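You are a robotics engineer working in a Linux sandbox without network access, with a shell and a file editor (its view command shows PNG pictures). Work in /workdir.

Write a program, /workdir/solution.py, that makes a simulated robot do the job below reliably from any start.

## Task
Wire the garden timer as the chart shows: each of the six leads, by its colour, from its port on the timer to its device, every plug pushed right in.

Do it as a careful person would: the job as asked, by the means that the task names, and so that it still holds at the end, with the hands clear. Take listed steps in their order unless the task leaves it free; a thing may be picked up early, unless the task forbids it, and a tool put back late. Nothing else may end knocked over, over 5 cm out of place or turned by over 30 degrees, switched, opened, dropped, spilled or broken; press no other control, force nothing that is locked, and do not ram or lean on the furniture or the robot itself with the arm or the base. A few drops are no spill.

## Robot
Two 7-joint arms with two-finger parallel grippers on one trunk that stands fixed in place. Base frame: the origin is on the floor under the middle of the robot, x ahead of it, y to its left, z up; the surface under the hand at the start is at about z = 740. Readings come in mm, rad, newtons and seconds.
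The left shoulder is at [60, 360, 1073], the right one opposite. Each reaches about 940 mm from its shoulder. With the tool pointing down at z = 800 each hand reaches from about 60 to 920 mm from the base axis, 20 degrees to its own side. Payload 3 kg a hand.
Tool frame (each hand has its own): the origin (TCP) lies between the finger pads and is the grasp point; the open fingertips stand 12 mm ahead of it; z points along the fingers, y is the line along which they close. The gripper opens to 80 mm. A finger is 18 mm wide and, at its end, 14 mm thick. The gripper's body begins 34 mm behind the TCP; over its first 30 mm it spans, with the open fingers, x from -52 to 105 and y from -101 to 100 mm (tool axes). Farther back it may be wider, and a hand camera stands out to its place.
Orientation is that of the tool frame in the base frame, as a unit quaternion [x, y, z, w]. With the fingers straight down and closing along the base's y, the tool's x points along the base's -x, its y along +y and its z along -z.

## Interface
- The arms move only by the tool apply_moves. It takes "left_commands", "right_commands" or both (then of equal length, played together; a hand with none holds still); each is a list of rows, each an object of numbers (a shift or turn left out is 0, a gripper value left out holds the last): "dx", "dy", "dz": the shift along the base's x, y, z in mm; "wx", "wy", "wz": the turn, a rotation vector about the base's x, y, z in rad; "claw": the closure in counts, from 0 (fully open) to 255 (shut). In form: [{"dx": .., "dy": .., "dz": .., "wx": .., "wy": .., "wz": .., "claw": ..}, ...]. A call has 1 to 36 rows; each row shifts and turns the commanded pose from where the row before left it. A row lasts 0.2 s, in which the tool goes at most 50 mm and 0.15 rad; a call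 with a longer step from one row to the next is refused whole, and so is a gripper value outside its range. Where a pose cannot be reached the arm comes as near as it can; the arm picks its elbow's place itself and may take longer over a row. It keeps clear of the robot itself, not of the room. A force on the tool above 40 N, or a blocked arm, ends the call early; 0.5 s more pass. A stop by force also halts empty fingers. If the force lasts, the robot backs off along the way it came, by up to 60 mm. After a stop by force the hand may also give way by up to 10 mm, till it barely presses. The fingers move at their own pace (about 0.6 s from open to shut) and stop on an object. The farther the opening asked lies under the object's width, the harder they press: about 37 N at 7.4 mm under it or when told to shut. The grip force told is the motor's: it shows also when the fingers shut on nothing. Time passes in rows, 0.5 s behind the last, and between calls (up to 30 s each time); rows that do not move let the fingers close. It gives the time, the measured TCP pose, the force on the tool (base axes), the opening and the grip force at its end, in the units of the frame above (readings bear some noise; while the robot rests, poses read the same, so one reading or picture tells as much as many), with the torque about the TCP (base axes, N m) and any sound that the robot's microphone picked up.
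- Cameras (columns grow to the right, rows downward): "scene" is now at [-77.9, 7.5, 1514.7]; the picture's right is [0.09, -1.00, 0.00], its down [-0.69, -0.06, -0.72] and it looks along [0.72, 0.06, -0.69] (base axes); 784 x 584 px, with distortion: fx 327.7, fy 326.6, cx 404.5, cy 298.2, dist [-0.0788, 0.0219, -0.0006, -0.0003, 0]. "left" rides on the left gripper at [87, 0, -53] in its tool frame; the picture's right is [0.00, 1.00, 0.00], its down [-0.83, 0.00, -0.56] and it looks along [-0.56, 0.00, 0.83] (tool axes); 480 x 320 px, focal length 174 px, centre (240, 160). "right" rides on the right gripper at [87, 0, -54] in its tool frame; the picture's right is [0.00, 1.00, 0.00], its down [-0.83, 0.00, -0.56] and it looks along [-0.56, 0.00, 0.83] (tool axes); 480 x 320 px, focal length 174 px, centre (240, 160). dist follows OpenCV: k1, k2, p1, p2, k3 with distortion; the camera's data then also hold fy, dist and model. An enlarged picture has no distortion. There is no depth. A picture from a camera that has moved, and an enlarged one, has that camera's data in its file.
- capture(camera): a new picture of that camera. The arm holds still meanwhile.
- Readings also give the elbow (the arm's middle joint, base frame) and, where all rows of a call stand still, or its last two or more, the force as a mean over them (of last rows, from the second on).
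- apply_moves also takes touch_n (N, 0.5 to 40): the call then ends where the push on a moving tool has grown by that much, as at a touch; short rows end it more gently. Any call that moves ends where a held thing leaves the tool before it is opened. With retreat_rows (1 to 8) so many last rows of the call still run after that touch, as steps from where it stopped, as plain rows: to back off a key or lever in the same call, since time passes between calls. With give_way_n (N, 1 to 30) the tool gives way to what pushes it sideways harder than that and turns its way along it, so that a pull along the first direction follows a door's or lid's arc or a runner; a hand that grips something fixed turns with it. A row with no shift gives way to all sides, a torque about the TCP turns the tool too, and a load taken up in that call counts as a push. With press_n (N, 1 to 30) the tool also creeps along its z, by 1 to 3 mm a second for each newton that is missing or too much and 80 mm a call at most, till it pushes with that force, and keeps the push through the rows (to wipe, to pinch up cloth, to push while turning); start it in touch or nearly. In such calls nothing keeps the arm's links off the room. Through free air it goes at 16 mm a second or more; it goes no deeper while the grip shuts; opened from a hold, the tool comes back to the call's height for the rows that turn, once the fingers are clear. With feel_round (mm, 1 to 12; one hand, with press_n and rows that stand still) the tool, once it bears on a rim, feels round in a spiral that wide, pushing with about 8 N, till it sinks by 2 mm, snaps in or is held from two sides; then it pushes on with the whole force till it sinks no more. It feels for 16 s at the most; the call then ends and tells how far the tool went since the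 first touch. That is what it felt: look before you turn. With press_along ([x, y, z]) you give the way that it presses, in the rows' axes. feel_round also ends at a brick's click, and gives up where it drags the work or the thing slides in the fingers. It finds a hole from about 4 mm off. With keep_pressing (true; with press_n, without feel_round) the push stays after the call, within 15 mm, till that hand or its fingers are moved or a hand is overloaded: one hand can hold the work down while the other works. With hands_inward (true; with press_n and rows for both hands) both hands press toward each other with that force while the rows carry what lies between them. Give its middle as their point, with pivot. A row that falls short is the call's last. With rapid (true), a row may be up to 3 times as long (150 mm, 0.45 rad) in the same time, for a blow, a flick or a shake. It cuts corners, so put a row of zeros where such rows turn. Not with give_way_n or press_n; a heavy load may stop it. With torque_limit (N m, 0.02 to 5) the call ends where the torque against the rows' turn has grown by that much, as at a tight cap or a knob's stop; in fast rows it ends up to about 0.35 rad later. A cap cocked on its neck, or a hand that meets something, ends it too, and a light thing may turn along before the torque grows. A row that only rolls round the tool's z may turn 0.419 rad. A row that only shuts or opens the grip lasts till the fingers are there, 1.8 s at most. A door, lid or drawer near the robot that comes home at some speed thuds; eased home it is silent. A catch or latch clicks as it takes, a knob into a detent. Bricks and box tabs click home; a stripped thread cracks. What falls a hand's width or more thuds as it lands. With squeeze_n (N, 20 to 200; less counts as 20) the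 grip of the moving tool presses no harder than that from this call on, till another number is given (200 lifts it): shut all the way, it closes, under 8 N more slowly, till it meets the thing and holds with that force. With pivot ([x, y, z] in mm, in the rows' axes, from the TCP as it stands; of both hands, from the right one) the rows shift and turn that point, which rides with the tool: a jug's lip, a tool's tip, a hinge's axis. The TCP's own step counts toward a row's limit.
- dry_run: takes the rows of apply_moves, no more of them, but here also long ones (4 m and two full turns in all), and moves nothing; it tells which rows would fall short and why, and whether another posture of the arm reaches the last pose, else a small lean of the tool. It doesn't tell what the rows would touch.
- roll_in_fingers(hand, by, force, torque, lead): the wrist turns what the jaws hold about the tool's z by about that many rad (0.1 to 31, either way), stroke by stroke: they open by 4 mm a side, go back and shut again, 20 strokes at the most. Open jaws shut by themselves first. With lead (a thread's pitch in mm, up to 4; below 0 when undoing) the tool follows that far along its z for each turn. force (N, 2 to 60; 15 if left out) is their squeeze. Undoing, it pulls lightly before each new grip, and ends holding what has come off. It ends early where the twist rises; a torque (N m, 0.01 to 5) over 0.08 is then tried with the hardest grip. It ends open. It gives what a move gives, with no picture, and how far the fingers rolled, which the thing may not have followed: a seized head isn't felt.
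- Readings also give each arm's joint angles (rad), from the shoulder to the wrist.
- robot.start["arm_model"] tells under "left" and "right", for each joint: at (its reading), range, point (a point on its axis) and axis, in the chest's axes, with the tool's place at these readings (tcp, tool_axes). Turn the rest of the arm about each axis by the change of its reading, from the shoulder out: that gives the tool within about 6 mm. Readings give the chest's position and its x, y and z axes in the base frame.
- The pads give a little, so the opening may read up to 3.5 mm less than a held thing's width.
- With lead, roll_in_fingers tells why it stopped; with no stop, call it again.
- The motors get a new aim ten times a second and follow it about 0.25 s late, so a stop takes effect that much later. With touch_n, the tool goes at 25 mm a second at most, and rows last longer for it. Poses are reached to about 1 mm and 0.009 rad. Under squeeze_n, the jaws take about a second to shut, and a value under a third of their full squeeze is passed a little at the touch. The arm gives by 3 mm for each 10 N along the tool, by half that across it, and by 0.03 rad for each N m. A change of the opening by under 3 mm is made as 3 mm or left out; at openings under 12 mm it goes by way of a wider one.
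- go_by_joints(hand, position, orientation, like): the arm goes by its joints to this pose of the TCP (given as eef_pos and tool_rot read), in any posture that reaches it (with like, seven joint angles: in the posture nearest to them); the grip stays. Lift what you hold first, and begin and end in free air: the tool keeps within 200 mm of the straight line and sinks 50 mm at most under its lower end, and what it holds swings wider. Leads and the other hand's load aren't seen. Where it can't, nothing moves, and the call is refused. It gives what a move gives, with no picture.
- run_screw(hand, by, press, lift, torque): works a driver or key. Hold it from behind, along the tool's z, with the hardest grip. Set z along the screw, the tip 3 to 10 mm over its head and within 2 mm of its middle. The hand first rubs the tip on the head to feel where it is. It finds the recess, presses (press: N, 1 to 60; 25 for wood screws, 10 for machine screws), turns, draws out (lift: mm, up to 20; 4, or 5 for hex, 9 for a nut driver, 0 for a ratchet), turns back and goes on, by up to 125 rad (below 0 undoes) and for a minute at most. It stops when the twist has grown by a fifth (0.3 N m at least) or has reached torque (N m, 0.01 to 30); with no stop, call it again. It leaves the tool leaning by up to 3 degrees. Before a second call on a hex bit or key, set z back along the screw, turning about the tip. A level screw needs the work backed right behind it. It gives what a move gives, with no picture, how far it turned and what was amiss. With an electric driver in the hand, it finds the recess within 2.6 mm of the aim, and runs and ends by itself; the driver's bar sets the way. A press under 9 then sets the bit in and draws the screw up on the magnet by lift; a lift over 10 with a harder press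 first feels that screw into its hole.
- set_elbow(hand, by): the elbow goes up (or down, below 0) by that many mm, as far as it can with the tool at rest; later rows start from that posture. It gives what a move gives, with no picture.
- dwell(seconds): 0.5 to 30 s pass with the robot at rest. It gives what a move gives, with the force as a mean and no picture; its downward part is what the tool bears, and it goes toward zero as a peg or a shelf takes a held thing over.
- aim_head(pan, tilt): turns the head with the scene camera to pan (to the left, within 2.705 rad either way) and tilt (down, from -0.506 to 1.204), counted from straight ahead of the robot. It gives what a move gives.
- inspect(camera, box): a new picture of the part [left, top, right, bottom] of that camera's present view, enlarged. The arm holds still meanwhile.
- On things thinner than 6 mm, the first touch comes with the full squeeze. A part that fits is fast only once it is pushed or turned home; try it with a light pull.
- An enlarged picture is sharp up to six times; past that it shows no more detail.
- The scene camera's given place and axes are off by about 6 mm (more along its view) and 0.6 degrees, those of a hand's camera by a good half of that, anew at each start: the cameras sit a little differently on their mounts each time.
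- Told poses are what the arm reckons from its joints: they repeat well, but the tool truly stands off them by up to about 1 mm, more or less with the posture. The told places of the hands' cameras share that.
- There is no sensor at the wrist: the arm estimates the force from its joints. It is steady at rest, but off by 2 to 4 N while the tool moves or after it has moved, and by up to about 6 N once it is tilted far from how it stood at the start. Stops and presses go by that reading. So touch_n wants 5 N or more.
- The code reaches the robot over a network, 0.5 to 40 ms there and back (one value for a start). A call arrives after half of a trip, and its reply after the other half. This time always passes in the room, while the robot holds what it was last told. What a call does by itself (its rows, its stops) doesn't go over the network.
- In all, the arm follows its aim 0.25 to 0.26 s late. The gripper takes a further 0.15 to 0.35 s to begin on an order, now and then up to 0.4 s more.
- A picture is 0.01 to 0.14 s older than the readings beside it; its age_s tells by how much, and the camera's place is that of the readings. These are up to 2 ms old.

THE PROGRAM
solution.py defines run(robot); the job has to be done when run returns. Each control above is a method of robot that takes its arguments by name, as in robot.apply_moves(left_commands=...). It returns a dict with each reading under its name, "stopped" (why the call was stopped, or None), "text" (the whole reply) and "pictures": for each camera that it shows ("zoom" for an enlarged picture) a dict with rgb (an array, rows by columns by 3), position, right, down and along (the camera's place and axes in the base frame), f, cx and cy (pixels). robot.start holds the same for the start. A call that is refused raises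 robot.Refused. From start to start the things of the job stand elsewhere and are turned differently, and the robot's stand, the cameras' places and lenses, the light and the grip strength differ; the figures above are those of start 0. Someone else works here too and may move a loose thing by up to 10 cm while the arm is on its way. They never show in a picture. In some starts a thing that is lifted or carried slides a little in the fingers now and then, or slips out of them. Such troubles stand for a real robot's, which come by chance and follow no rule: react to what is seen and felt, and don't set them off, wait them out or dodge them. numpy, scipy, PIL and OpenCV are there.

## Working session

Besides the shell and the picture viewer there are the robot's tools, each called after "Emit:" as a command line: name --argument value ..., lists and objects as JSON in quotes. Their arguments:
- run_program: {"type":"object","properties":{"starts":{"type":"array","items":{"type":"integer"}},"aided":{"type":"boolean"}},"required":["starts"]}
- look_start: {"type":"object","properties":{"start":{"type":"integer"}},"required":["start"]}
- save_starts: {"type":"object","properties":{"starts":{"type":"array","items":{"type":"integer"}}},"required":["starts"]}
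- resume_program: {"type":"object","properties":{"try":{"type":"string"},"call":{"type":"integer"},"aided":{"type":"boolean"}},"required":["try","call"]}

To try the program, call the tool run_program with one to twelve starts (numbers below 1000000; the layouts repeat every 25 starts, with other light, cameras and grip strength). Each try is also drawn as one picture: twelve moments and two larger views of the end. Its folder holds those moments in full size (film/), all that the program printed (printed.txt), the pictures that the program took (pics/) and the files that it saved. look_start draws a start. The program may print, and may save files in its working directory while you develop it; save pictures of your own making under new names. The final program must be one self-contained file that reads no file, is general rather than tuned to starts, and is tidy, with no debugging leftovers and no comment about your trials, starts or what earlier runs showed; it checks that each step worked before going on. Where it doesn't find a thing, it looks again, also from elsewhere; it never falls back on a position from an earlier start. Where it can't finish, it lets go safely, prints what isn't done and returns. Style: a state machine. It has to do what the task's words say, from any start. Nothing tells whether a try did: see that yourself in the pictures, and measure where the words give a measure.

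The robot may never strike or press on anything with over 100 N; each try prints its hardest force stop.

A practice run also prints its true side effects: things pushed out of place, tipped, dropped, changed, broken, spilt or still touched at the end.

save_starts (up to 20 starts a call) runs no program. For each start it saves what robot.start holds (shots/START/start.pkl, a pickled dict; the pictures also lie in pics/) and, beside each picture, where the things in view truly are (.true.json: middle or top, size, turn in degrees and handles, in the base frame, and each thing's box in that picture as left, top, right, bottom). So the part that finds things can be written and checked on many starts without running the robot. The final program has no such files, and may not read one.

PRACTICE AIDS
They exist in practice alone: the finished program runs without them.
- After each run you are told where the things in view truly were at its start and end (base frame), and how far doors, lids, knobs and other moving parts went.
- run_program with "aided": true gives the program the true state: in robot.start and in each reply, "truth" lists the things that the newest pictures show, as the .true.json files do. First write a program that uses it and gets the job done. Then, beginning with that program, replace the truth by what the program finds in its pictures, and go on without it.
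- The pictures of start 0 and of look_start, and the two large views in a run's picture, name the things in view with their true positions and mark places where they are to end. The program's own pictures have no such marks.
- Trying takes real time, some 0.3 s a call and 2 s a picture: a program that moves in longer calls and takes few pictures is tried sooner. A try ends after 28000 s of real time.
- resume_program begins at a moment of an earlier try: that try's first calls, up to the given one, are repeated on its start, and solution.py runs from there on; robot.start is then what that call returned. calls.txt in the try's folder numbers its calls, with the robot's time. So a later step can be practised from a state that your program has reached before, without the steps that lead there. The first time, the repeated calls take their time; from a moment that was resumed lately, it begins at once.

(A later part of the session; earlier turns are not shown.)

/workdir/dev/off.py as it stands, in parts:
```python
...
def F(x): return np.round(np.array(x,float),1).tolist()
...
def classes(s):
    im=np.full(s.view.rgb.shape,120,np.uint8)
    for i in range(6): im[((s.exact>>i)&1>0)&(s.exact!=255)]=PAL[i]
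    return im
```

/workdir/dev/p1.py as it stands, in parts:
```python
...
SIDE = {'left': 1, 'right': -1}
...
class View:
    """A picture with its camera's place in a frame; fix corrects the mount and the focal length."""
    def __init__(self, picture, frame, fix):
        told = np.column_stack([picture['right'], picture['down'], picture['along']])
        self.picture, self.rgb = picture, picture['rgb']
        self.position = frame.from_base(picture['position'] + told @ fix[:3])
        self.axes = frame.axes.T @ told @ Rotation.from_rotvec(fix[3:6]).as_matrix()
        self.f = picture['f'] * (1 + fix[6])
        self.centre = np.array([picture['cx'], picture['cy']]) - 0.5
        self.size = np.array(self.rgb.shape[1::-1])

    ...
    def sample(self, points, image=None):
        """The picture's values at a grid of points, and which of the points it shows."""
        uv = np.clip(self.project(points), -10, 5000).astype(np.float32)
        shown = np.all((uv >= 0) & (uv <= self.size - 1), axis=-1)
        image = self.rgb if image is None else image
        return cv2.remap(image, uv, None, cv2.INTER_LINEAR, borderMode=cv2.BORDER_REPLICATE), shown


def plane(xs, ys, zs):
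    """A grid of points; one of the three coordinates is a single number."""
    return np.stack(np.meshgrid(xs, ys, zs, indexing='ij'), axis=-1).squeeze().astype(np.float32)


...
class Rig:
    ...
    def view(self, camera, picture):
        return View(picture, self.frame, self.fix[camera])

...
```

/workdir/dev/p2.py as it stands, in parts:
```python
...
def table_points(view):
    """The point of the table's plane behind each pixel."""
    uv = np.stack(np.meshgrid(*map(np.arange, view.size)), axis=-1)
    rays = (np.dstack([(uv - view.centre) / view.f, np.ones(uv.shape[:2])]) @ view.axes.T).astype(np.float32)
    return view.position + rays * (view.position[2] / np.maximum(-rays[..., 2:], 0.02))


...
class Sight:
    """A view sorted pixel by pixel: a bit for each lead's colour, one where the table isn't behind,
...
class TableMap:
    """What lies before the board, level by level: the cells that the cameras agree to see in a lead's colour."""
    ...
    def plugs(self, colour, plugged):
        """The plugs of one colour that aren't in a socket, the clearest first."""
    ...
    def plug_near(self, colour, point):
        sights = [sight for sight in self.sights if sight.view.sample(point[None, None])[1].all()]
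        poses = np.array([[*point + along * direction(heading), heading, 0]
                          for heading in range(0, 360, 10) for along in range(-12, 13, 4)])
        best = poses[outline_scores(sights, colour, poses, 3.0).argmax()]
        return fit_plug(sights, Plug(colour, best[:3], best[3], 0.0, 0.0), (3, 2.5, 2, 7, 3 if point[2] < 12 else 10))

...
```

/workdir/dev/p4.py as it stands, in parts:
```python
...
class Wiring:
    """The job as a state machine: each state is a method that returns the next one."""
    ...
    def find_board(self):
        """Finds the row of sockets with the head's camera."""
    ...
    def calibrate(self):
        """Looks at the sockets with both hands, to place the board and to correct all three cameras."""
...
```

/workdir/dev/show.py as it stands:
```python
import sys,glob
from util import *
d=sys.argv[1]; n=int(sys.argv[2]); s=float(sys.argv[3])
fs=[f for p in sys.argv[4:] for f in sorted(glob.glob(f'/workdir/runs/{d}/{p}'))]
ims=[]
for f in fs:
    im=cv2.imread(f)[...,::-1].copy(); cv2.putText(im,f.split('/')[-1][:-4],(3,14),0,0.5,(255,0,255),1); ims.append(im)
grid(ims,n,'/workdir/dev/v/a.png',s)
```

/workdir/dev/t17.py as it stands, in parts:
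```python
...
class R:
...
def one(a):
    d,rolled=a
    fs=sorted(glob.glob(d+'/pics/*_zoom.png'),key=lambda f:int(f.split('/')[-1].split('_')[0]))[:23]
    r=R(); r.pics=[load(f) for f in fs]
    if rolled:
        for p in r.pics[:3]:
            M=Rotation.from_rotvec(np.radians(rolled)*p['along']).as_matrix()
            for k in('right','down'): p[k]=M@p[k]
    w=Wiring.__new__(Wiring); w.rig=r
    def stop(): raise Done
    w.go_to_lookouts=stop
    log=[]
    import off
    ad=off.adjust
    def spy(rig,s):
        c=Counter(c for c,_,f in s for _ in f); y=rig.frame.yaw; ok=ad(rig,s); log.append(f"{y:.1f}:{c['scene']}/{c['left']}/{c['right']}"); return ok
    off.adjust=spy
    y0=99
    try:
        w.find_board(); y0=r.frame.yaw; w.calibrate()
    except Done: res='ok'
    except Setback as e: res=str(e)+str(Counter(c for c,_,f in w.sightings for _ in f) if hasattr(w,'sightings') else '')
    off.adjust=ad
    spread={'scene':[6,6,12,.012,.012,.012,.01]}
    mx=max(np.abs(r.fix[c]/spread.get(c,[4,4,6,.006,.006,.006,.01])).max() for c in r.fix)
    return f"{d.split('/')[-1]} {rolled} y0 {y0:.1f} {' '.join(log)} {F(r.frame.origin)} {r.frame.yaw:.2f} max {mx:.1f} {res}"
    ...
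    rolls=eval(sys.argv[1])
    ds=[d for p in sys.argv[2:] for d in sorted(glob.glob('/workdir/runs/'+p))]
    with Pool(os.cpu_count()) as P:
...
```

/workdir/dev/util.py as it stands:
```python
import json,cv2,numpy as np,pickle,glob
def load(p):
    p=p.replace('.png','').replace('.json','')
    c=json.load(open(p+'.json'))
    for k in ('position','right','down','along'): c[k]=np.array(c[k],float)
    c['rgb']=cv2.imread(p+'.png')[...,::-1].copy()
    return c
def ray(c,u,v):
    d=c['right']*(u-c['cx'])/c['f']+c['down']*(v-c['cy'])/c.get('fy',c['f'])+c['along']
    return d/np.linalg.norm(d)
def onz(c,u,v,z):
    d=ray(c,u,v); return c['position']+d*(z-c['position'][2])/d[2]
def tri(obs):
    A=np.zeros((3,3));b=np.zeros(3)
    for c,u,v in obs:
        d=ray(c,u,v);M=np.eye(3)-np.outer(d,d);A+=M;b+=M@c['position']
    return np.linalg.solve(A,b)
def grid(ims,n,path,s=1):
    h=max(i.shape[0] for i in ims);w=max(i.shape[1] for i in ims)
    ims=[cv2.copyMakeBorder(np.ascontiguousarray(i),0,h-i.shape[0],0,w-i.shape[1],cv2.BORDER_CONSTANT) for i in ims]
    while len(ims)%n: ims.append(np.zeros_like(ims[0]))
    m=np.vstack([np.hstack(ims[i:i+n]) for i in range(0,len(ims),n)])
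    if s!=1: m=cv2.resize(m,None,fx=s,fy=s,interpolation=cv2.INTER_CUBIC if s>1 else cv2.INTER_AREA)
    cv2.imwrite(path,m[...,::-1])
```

```bash
cd /workdir/dev; uniq -c ../runs/042_start21/printed.txt | head -30; cat > tops.py <<'P'
# top mosaics for a run without the hook
from t17 import *
def tops(d):
    fs=sorted(glob.glob(d+'/pics/*_zoom.png'),key=lambda f:int(f.split('/')[-1].split('_')[0]))
    ins=[int(l.split()[0]) for l in open(d+'/calls.txt') if l.split()[-1]=='inspect']
    r=R(); r.pics=[load(f) for f in fs[:23]]
    w=Wiring.__new__(Wiring); w.rig=r
    def stop(): raise Done
    w.go_to_lookouts=stop
    try: w.find_board(); w.calibrate()
    except Done: pass
    sc=[i for i,f in enumerate(fs) if i>=28 and json.load(open(f[:-3]+'json'))['position'][2]>1400]
    g=plane(np.arange(40.,-300,-1),np.arange(620.,-620,-1),10)
    for n in range(min(45,len(sc)//3)):
        out=np.zeros(g.shape,np.uint8)
        for i in sc[3*n:3*n+3]:
            im,sh=r.view('scene',load(fs[i])).sample(g); out[sh]=im[sh]
        cv2.putText(out,f'call {ins[sc[3*n]]} pic {sc[3*n]}',(80,14),0,0.5,(255,0,255),1)
        cv2.imwrite(f'{d}/top{n+1:02d}.jpg',out[...,::-1])
    print(d,len(fs),len(sc)//3,r.frame.origin)
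for a in sys.argv[1:]: tops('/workdir/runs/'+a)
P
python tops.py 042_start21 042_start22 042_start15 042_start17 042_start13; python show.py 042_start21 2 0.62 'top0[1-9].jpg' 'top1[0-2].jpg'
```

```text
      1 lay_out: the green lead was held up
      1 approach: the green plug isn't seen where it was
      3 survey: the green lead isn't seen where it was let go
     93 choose: no plug or cable can be gripped
      1 Not done: green to LAWN, green to ZONE 1, blue to ZONE 4
/workdir/runs/042_start21 1767 121 [ 776.75602524 -100.67574344  739.80848673]
/workdir/runs/042_start22 539 31 [7.76413230e+02 3.69395197e-01 7.39797150e+02]
/workdir/runs/042_start15 625 36 [776.43704228  50.83652049 738.95257764]
/workdir/runs/042_start17 462 26 [776.68103125  -1.21511132 738.62001233]
/workdir/runs/042_start13 488 29 [776.95160146 -50.24708117 738.53902577]
```

View /workdir/dev/v/a.png

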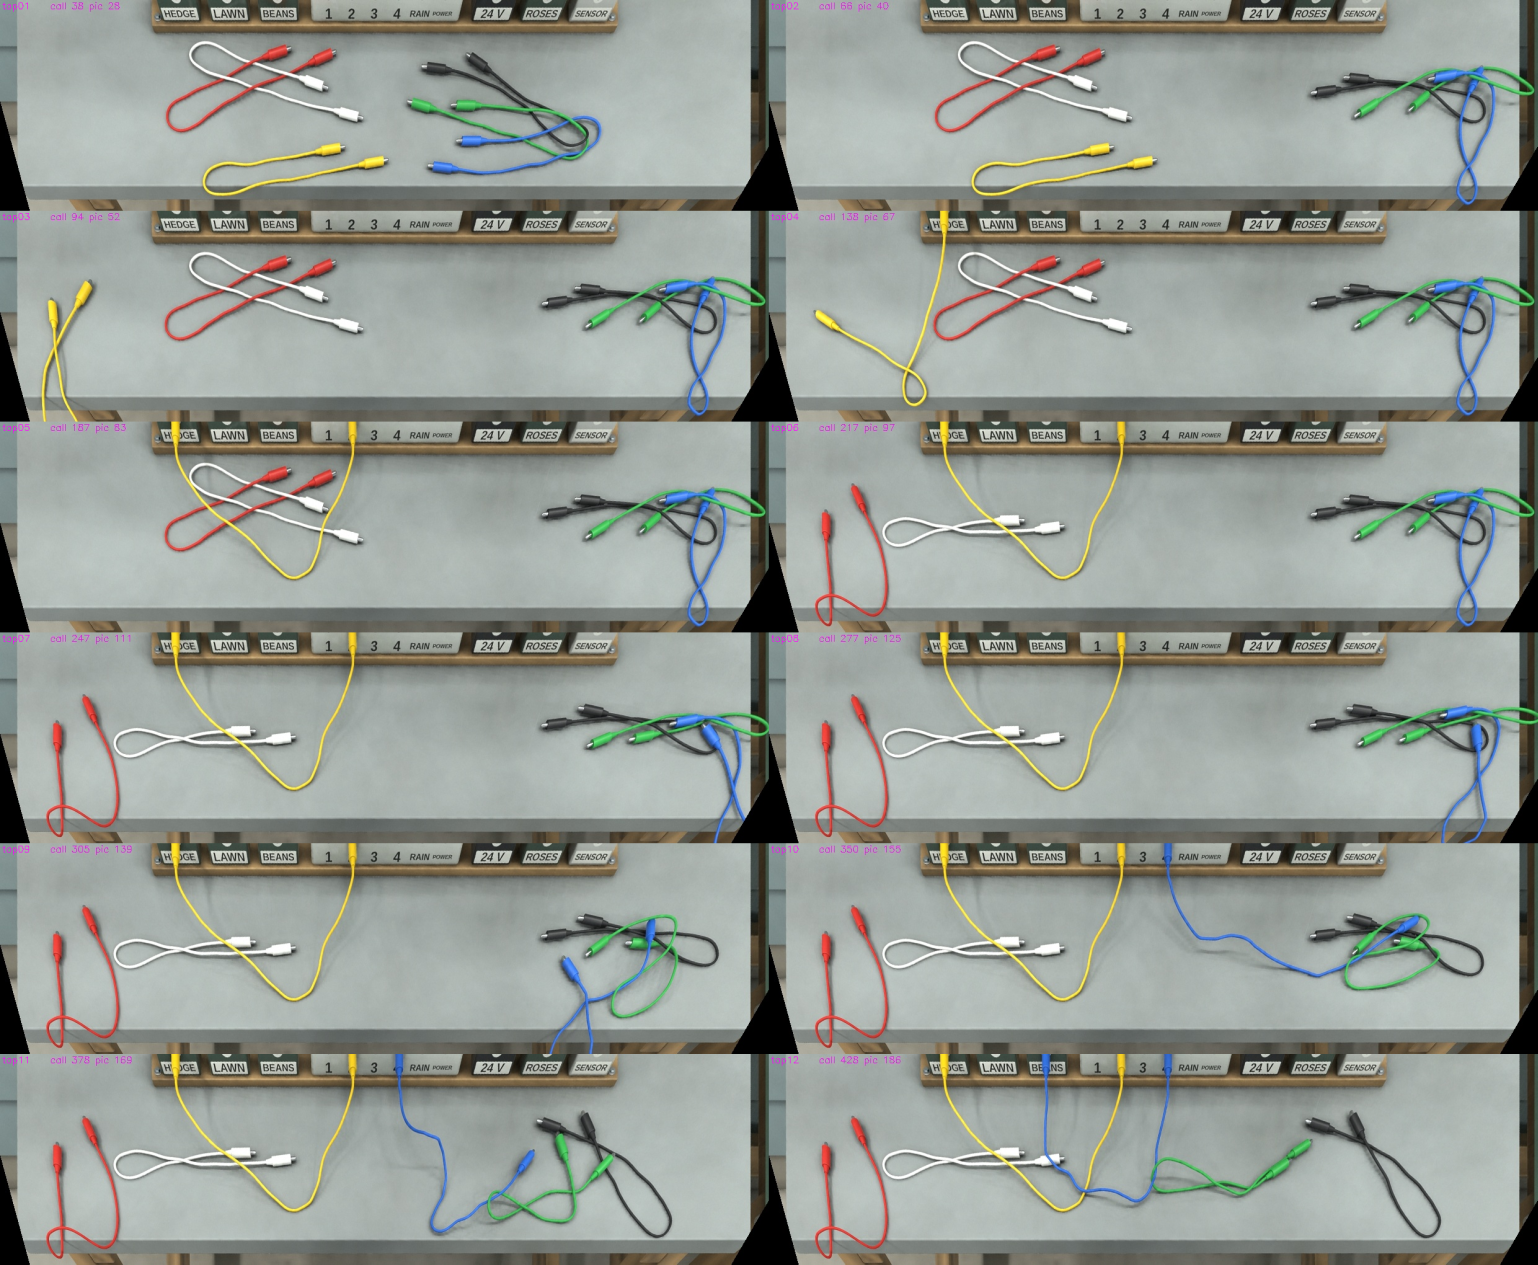

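```bash
cd /workdir/dev; python show.py 042_start21 2 0.62 'top1[3-9].jpg' 'top2[0-6].jpg'
```

```text
(no output)
```

View /workdir/dev/v/a.png

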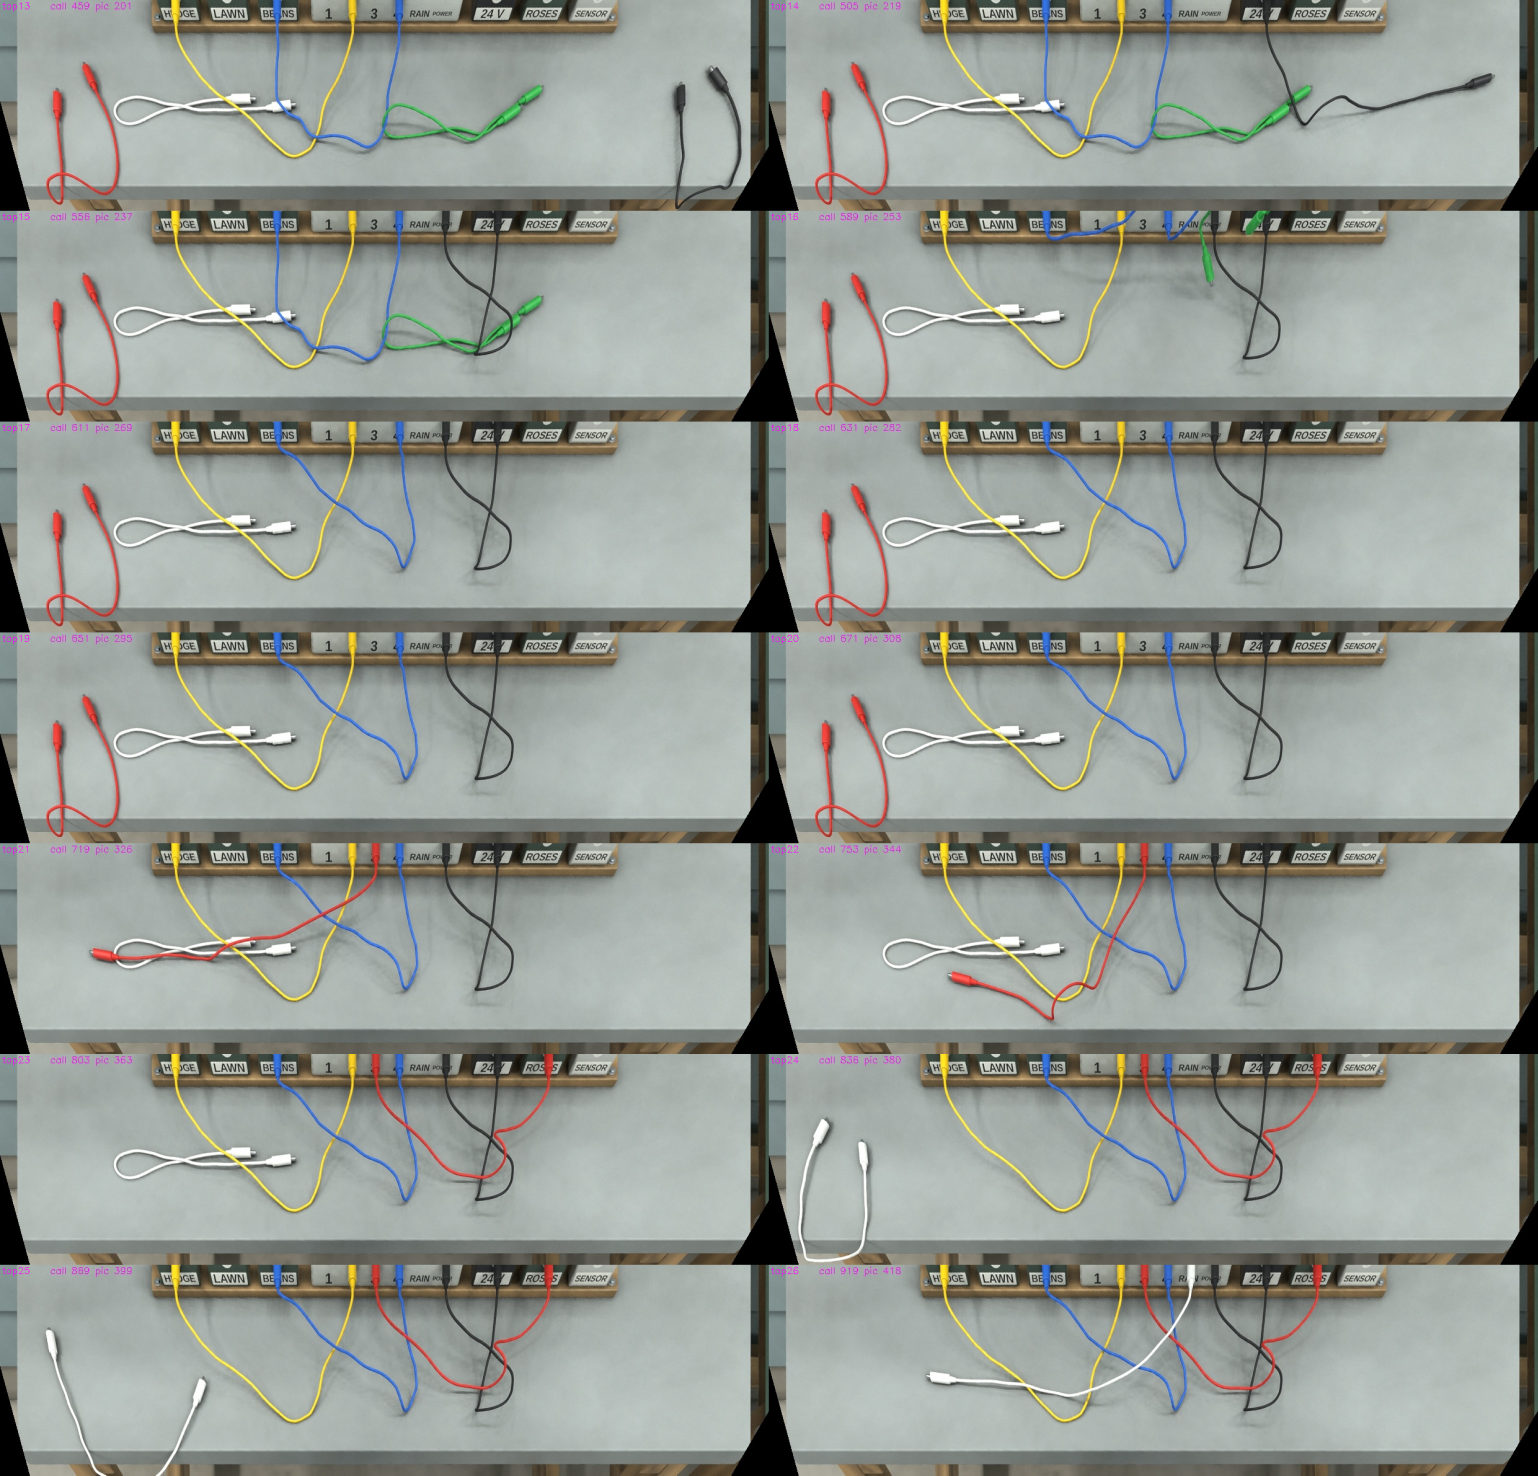

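```bash
cd /workdir/dev; python show.py 042_start22 3 0.5 'top0[13579].jpg' 'top1[13-9].jpg' 'top2[0-9].jpg' 'top30.jpg'
```

```text
(no output)
```

View /workdir/dev/v/a.png

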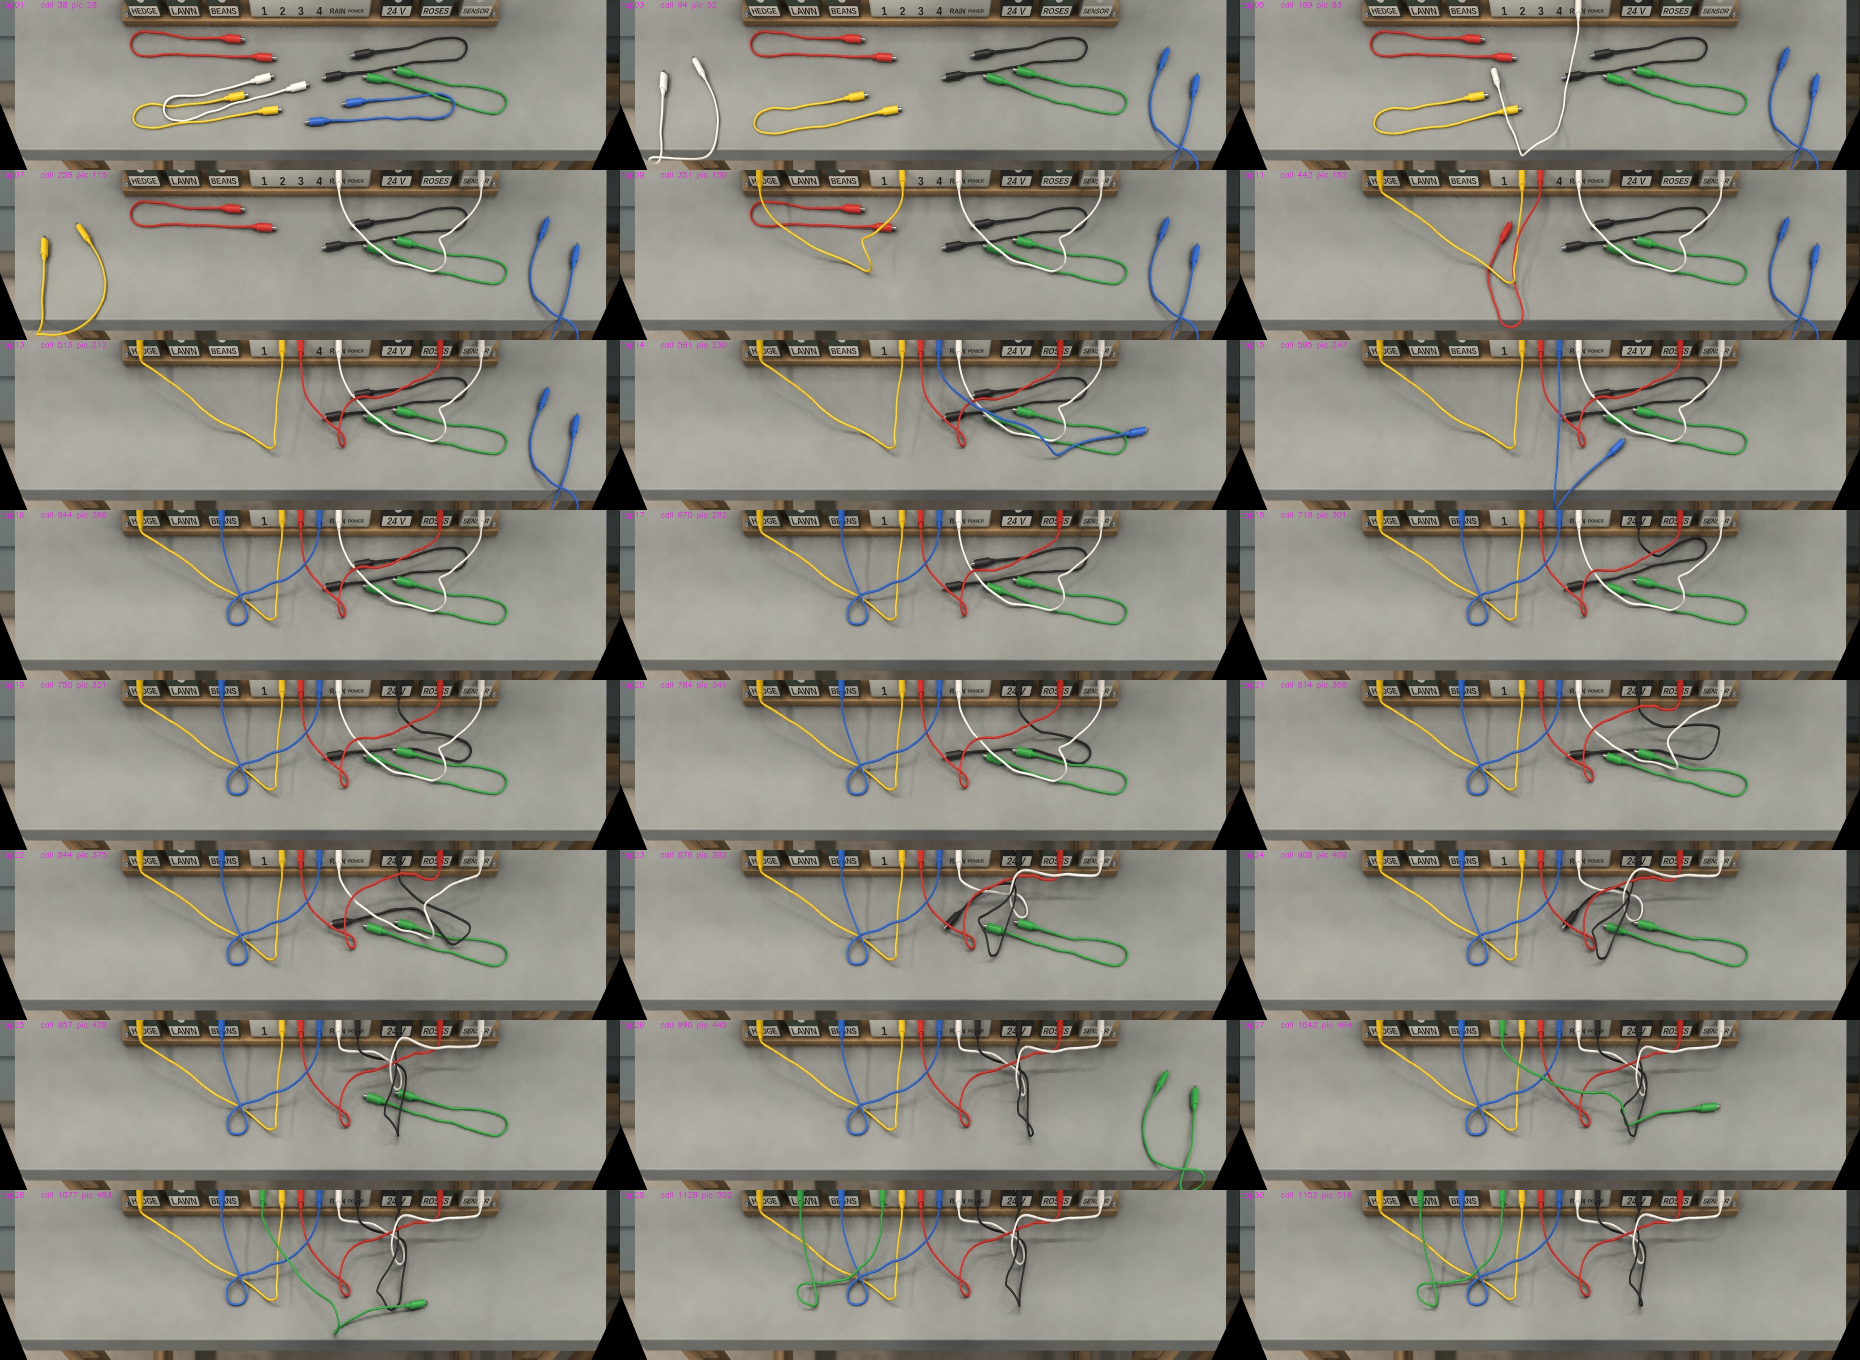

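```bash
cd /workdir/dev; python show.py 042_start15 3 0.5 'top0[135-9].jpg' 'top1[024689].jpg' 'top2[02468].jpg' 'top3[025].jpg'
```

```text
(no output)
```

View /workdir/dev/v/a.png

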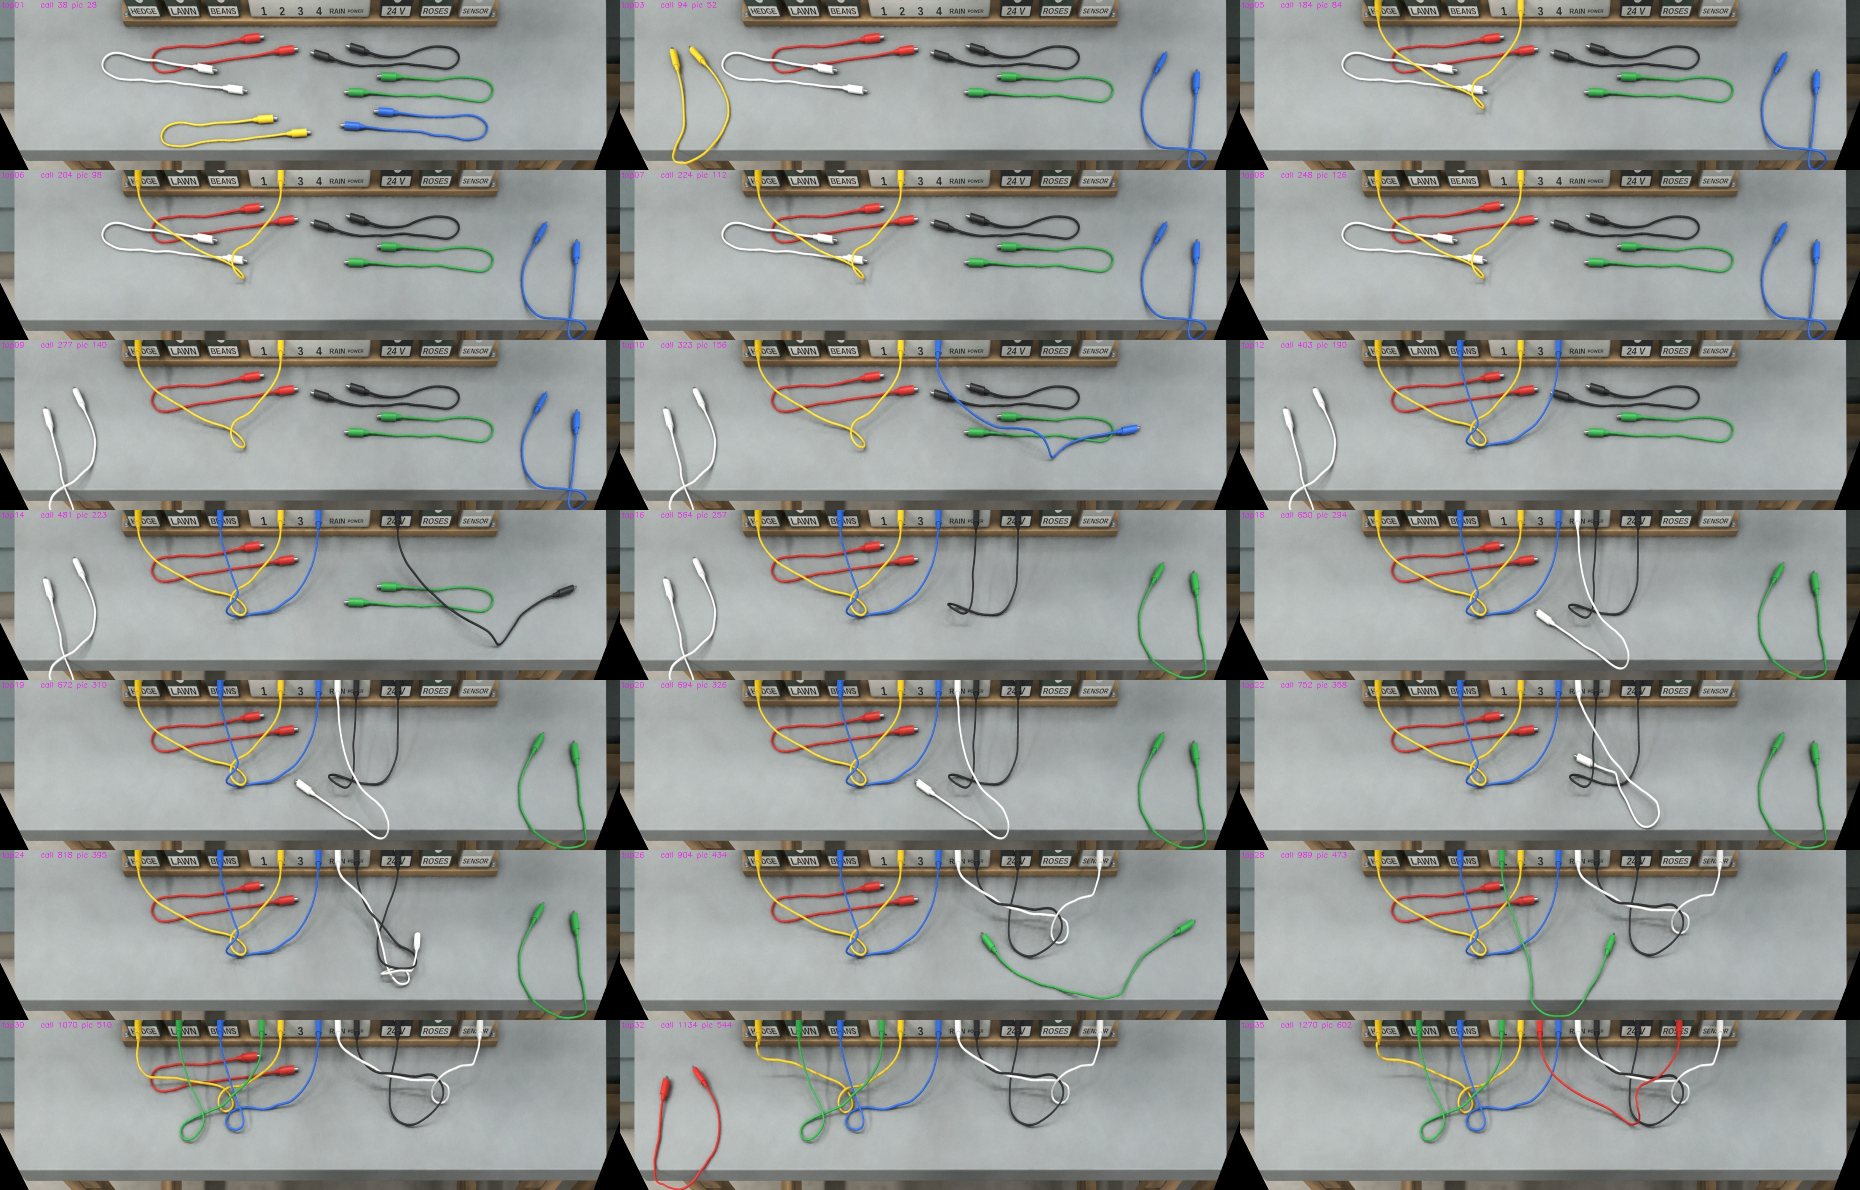

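```bash
cd /workdir/dev; sed -n 572,589p ../runs/042_start21/calls.txt | tr '\n' ';'; cat > t18.py <<'P'
from t17 import *
import off
def calib(d):
    fs=sorted(glob.glob(d+'/pics/*_zoom.png'),key=lambda f:int(f.split('/')[-1].split('_')[0]))
    r=R(); r.pics=[load(f) for f in fs[:28]]
    w=Wiring.__new__(Wiring); w.rig=r; w.go_to_lookouts=lambda:None
    w.find_board()
    try: w.calibrate()
    except (AttributeError,IndexError): pass
    return fs,r,w
if __name__=='__main__':
    fs,r,w=calib('/workdir/runs/042_start15')
    s=pickle.load(open('/workdir/runs/040_start135/state02.pkl','rb'))
    for hand in SIDE:
        S=[]
        for k in range(303,306):
            v=r.view(hand,load(fs[k])); o,ax=s['mount'][hand]; axes=v.axes@ax.T
            S.append(Sight(v,w.top,(v.position-axes@o,axes,20)))
        c=table_points(S[0].view)[160,240]
        m=TableMap(S,c[:2]-65,c[:2]+65); print(hand,F(c),m.plug_near('white',np.array([c[0],c[1],6.])))
    grid([s.view.rgb for s in S]+[classes(s) for s in S],3,'v/a.png',0.8)
P
python t18.py
```

```text
572 1211.9 s apply_moves;573 1218.1 s apply_moves;574 1219.2 s apply_moves;575 1226.9 s apply_moves;576 1228.3 s apply_moves;577 1236.0 s apply_moves;578 1239.0 s apply_moves;579 1239.9 s apply_moves;580 1247.6 s apply_moves;581 1254.8 s apply_moves;582 1256.3 s apply_moves;583 1258.2 s apply_moves;584 1276.4 s apply_moves;585 1276.5 s inspect;586 1276.5 s inspect;587 1276.6 s inspect;588 1276.7 s inspect;589 1276.8 s inspect;left [-174.8, 1.8, 0.0] Plug(colour='white', centre=array([-171.85376496,    4.00180838,   11.23234636]), heading=np.float64(54.87739088448603), pitch=np.float64(-4.263581881140104), score=np.float64(0.9219954354422433))
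right [-174.1, 8.5, 0.0] Plug(colour='white', centre=array([-171.99129371,   13.59730278,    6.5853301 ]), heading=np.float64(54.68370829274414), pitch=np.float64(-1.2072895263815797), score=np.float64(0.9511099315824962))
```

View /workdir/dev/v/a.png

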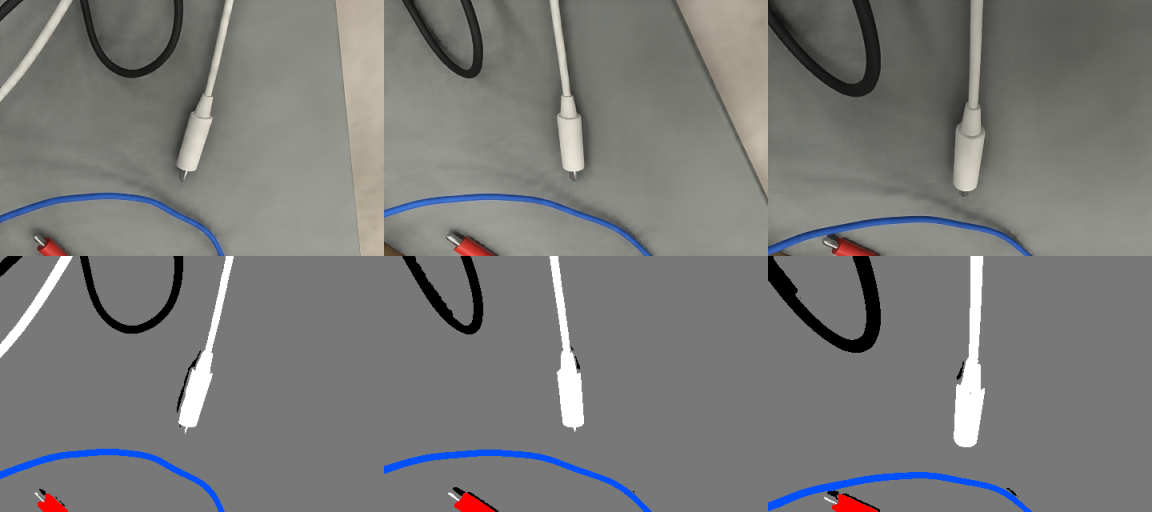

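```bash
cd /workdir/dev; cat > t19.py <<'P'
from t18 import *
MOUNT=pickle.load(open('/workdir/runs/040_start135/state02.pkl','rb'))['mount']
def sights(fs,r,w,ks,cams,gap):
    S=[]
    for k,c in zip(ks,cams):
        v=r.view(c,load(fs[k]))
        if c=='scene': S.append(Sight(v,w.top))
        else:
            o,ax=MOUNT[c]; u=View(v.picture,r.frame,np.zeros(7)); axes=u.axes@ax.T
            S.append(Sight(v,w.top,(u.position-axes@o,axes,gap)))
    return S
def survey(fs,r,w,k):
    S=sights(fs,r,w,range(k,k+9),['scene']*3+['left']*3+['right']*3,80)
    return TableMap(S,(w.top.front,-590),(30,590))
if __name__=='__main__':
    fs,r,w=calib('/workdir/runs/042_start15')
    print({c:F(v*[1,1,1,1000,1000,1000,1000]) for c,v in r.fix.items()})
    T=survey(fs,r,w,294)
    print(T.plugs('white',['RAIN'])); print(T.plug_near('white',np.array([-172,13.6,6])))
    ims=[]
    for s in T.sights:
        g=plane(np.arange(-120,-230,-.5),np.arange(60,-50,-.5),6)
        im,sh=s.view.sample(g)
        if sh.all(): ims.append(np.vstack([im,s.view.sample(g,classes(s))[0]]))
    grid(ims,6,'v/a.png')
P
python t19.py
```

```text
{'scene': [-4.3, 0.7, 2.8, -4.0, -1.1, -1.6, 2.6], 'left': [-2.5, -4.1, -1.3, -3.3, 3.0, -4.1, -0.4], 'right': [1.6, -2.2, 10.1, -1.6, 1.9, 5.2, 2.7]}
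[Plug(colour='white', centre=array([-172.35420303,   20.27028065,   20.51369972]), heading=np.float64(61.340349406560364), pitch=np.float64(19.59121262857653), score=np.float64(0.7449031027536543))]
Plug(colour='white', centre=array([-171.70402054,   12.44015915,    7.50394052]), heading=np.float64(55.55296536136342), pitch=np.float64(3.0278827853710704), score=np.float64(0.7250604537817148))
```

View /workdir/dev/v/a.png

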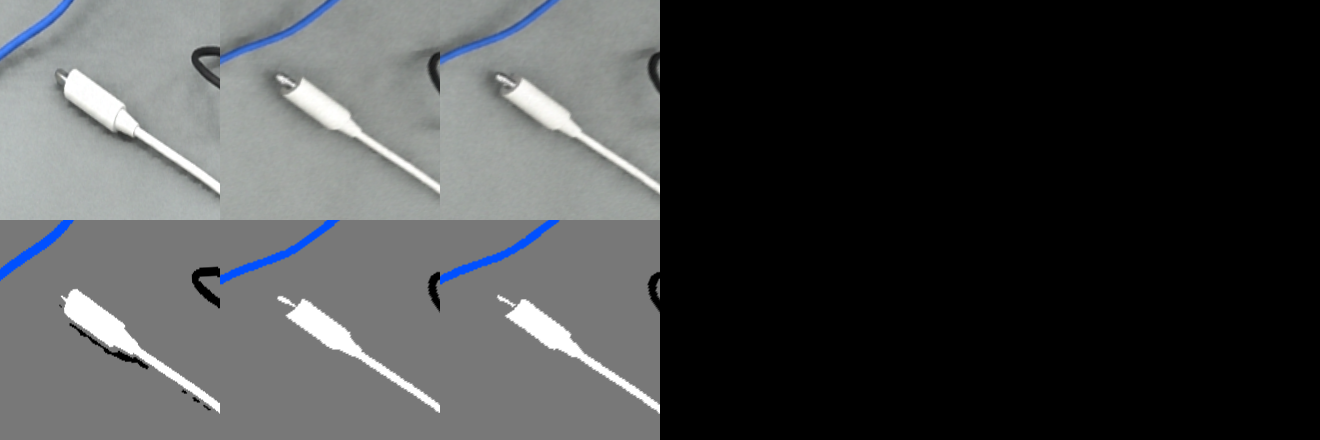

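```bash
cd /workdir/dev; python - <<'P'
import glob,re
from collections import Counter
for b in ('029','030','032','033','039','040'):
    R=[];S=Counter();H=0;D=Counter();E=Counter()
    for d in sorted(glob.glob(f'/workdir/runs/{b}_*')):
        L=open(d+'/log.txt').read(); R.append(len(re.findall(r' survey R',L)))
        for m in re.findall(r'\d+s (\w+) .*!!! (.*)',L):
            if m[0]!='choose': S[m[0]]+=1
        H+=L.count('haul_in')
        ch=re.findall(r'choose (\w+)->(.*?) (?:left|right) cost \S+ (\w+)',L)
        for c in ('yellow','blue'):
            own=[x for x in ch if x[0]==c]
            if own:
                k=c[0]+('slot' if own[0][2]=='BEND' else 'place'); D[k]+=1; E[k]+=len(own)-(own[0][2]=='BEND')
    print(b,R,dict(S),'haul',H,{k:(D[k],round(E[k]/D[k],1)) for k in D})
P
```

```text
029 [21, 21, 24, 21] {'take': 1} haul 0 {'yslot': (2, 2.5), 'bplace': (1, 2.0), 'yplace': (2, 2.0), 'bslot': (3, 2.3)}
030 [23, 26, 36, 22, 23, 23, 23, 21] {'approach': 3, 'take': 5, 'haul_in': 1, 'lay_out': 1} haul 4 {'yslot': (5, 2.4), 'bslot': (7, 2.7), 'bplace': (1, 3.0), 'yplace': (3, 2.0)}
032 [26, 24, 22, 24, 28, 25, 23, 24, 61, 23, 24, 24] {'take': 12, 'approach': 9, 'press_home': 1, 'draw_out': 29, 'lay_out': 2, 'haul_in': 3} haul 5 {'yslot': (6, 2.2), 'bslot': (7, 2.9), 'bplace': (5, 2.2), 'yplace': (6, 2.2)}
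033 [23, 26, 23, 24, 21, 70, 23, 24, 23, 30, 70, 22] {'take': 1, 'approach': 7, 'bring': 3, 'press_home': 2, 'haul_in': 1, 'lay_out': 1} haul 1 {'yslot': (7, 3.3), 'bslot': (8, 2.5), 'bplace': (3, 2.0), 'yplace': (4, 2.8)}
039 [26, 25, 30, 24, 28, 24, 24, 25, 23, 26, 25, 26] {'press_home': 3, 'survey': 2, 'take': 7, 'approach': 5, 'lift': 1, 'draw_out': 1} haul 0 {'yslot': (12, 2.3), 'bslot': (12, 2.8)}
040 [25, 34, 23, 23, 26, 23, 23, 24, 22, 23, 29, 28] {'approach': 5, 'lay_out': 1, 'survey': 2, 'take': 9, 'press_home': 1, 'calibrate': 3} haul 0 {'yslot': (12, 3.3), 'bslot': (12, 2.7)}
```

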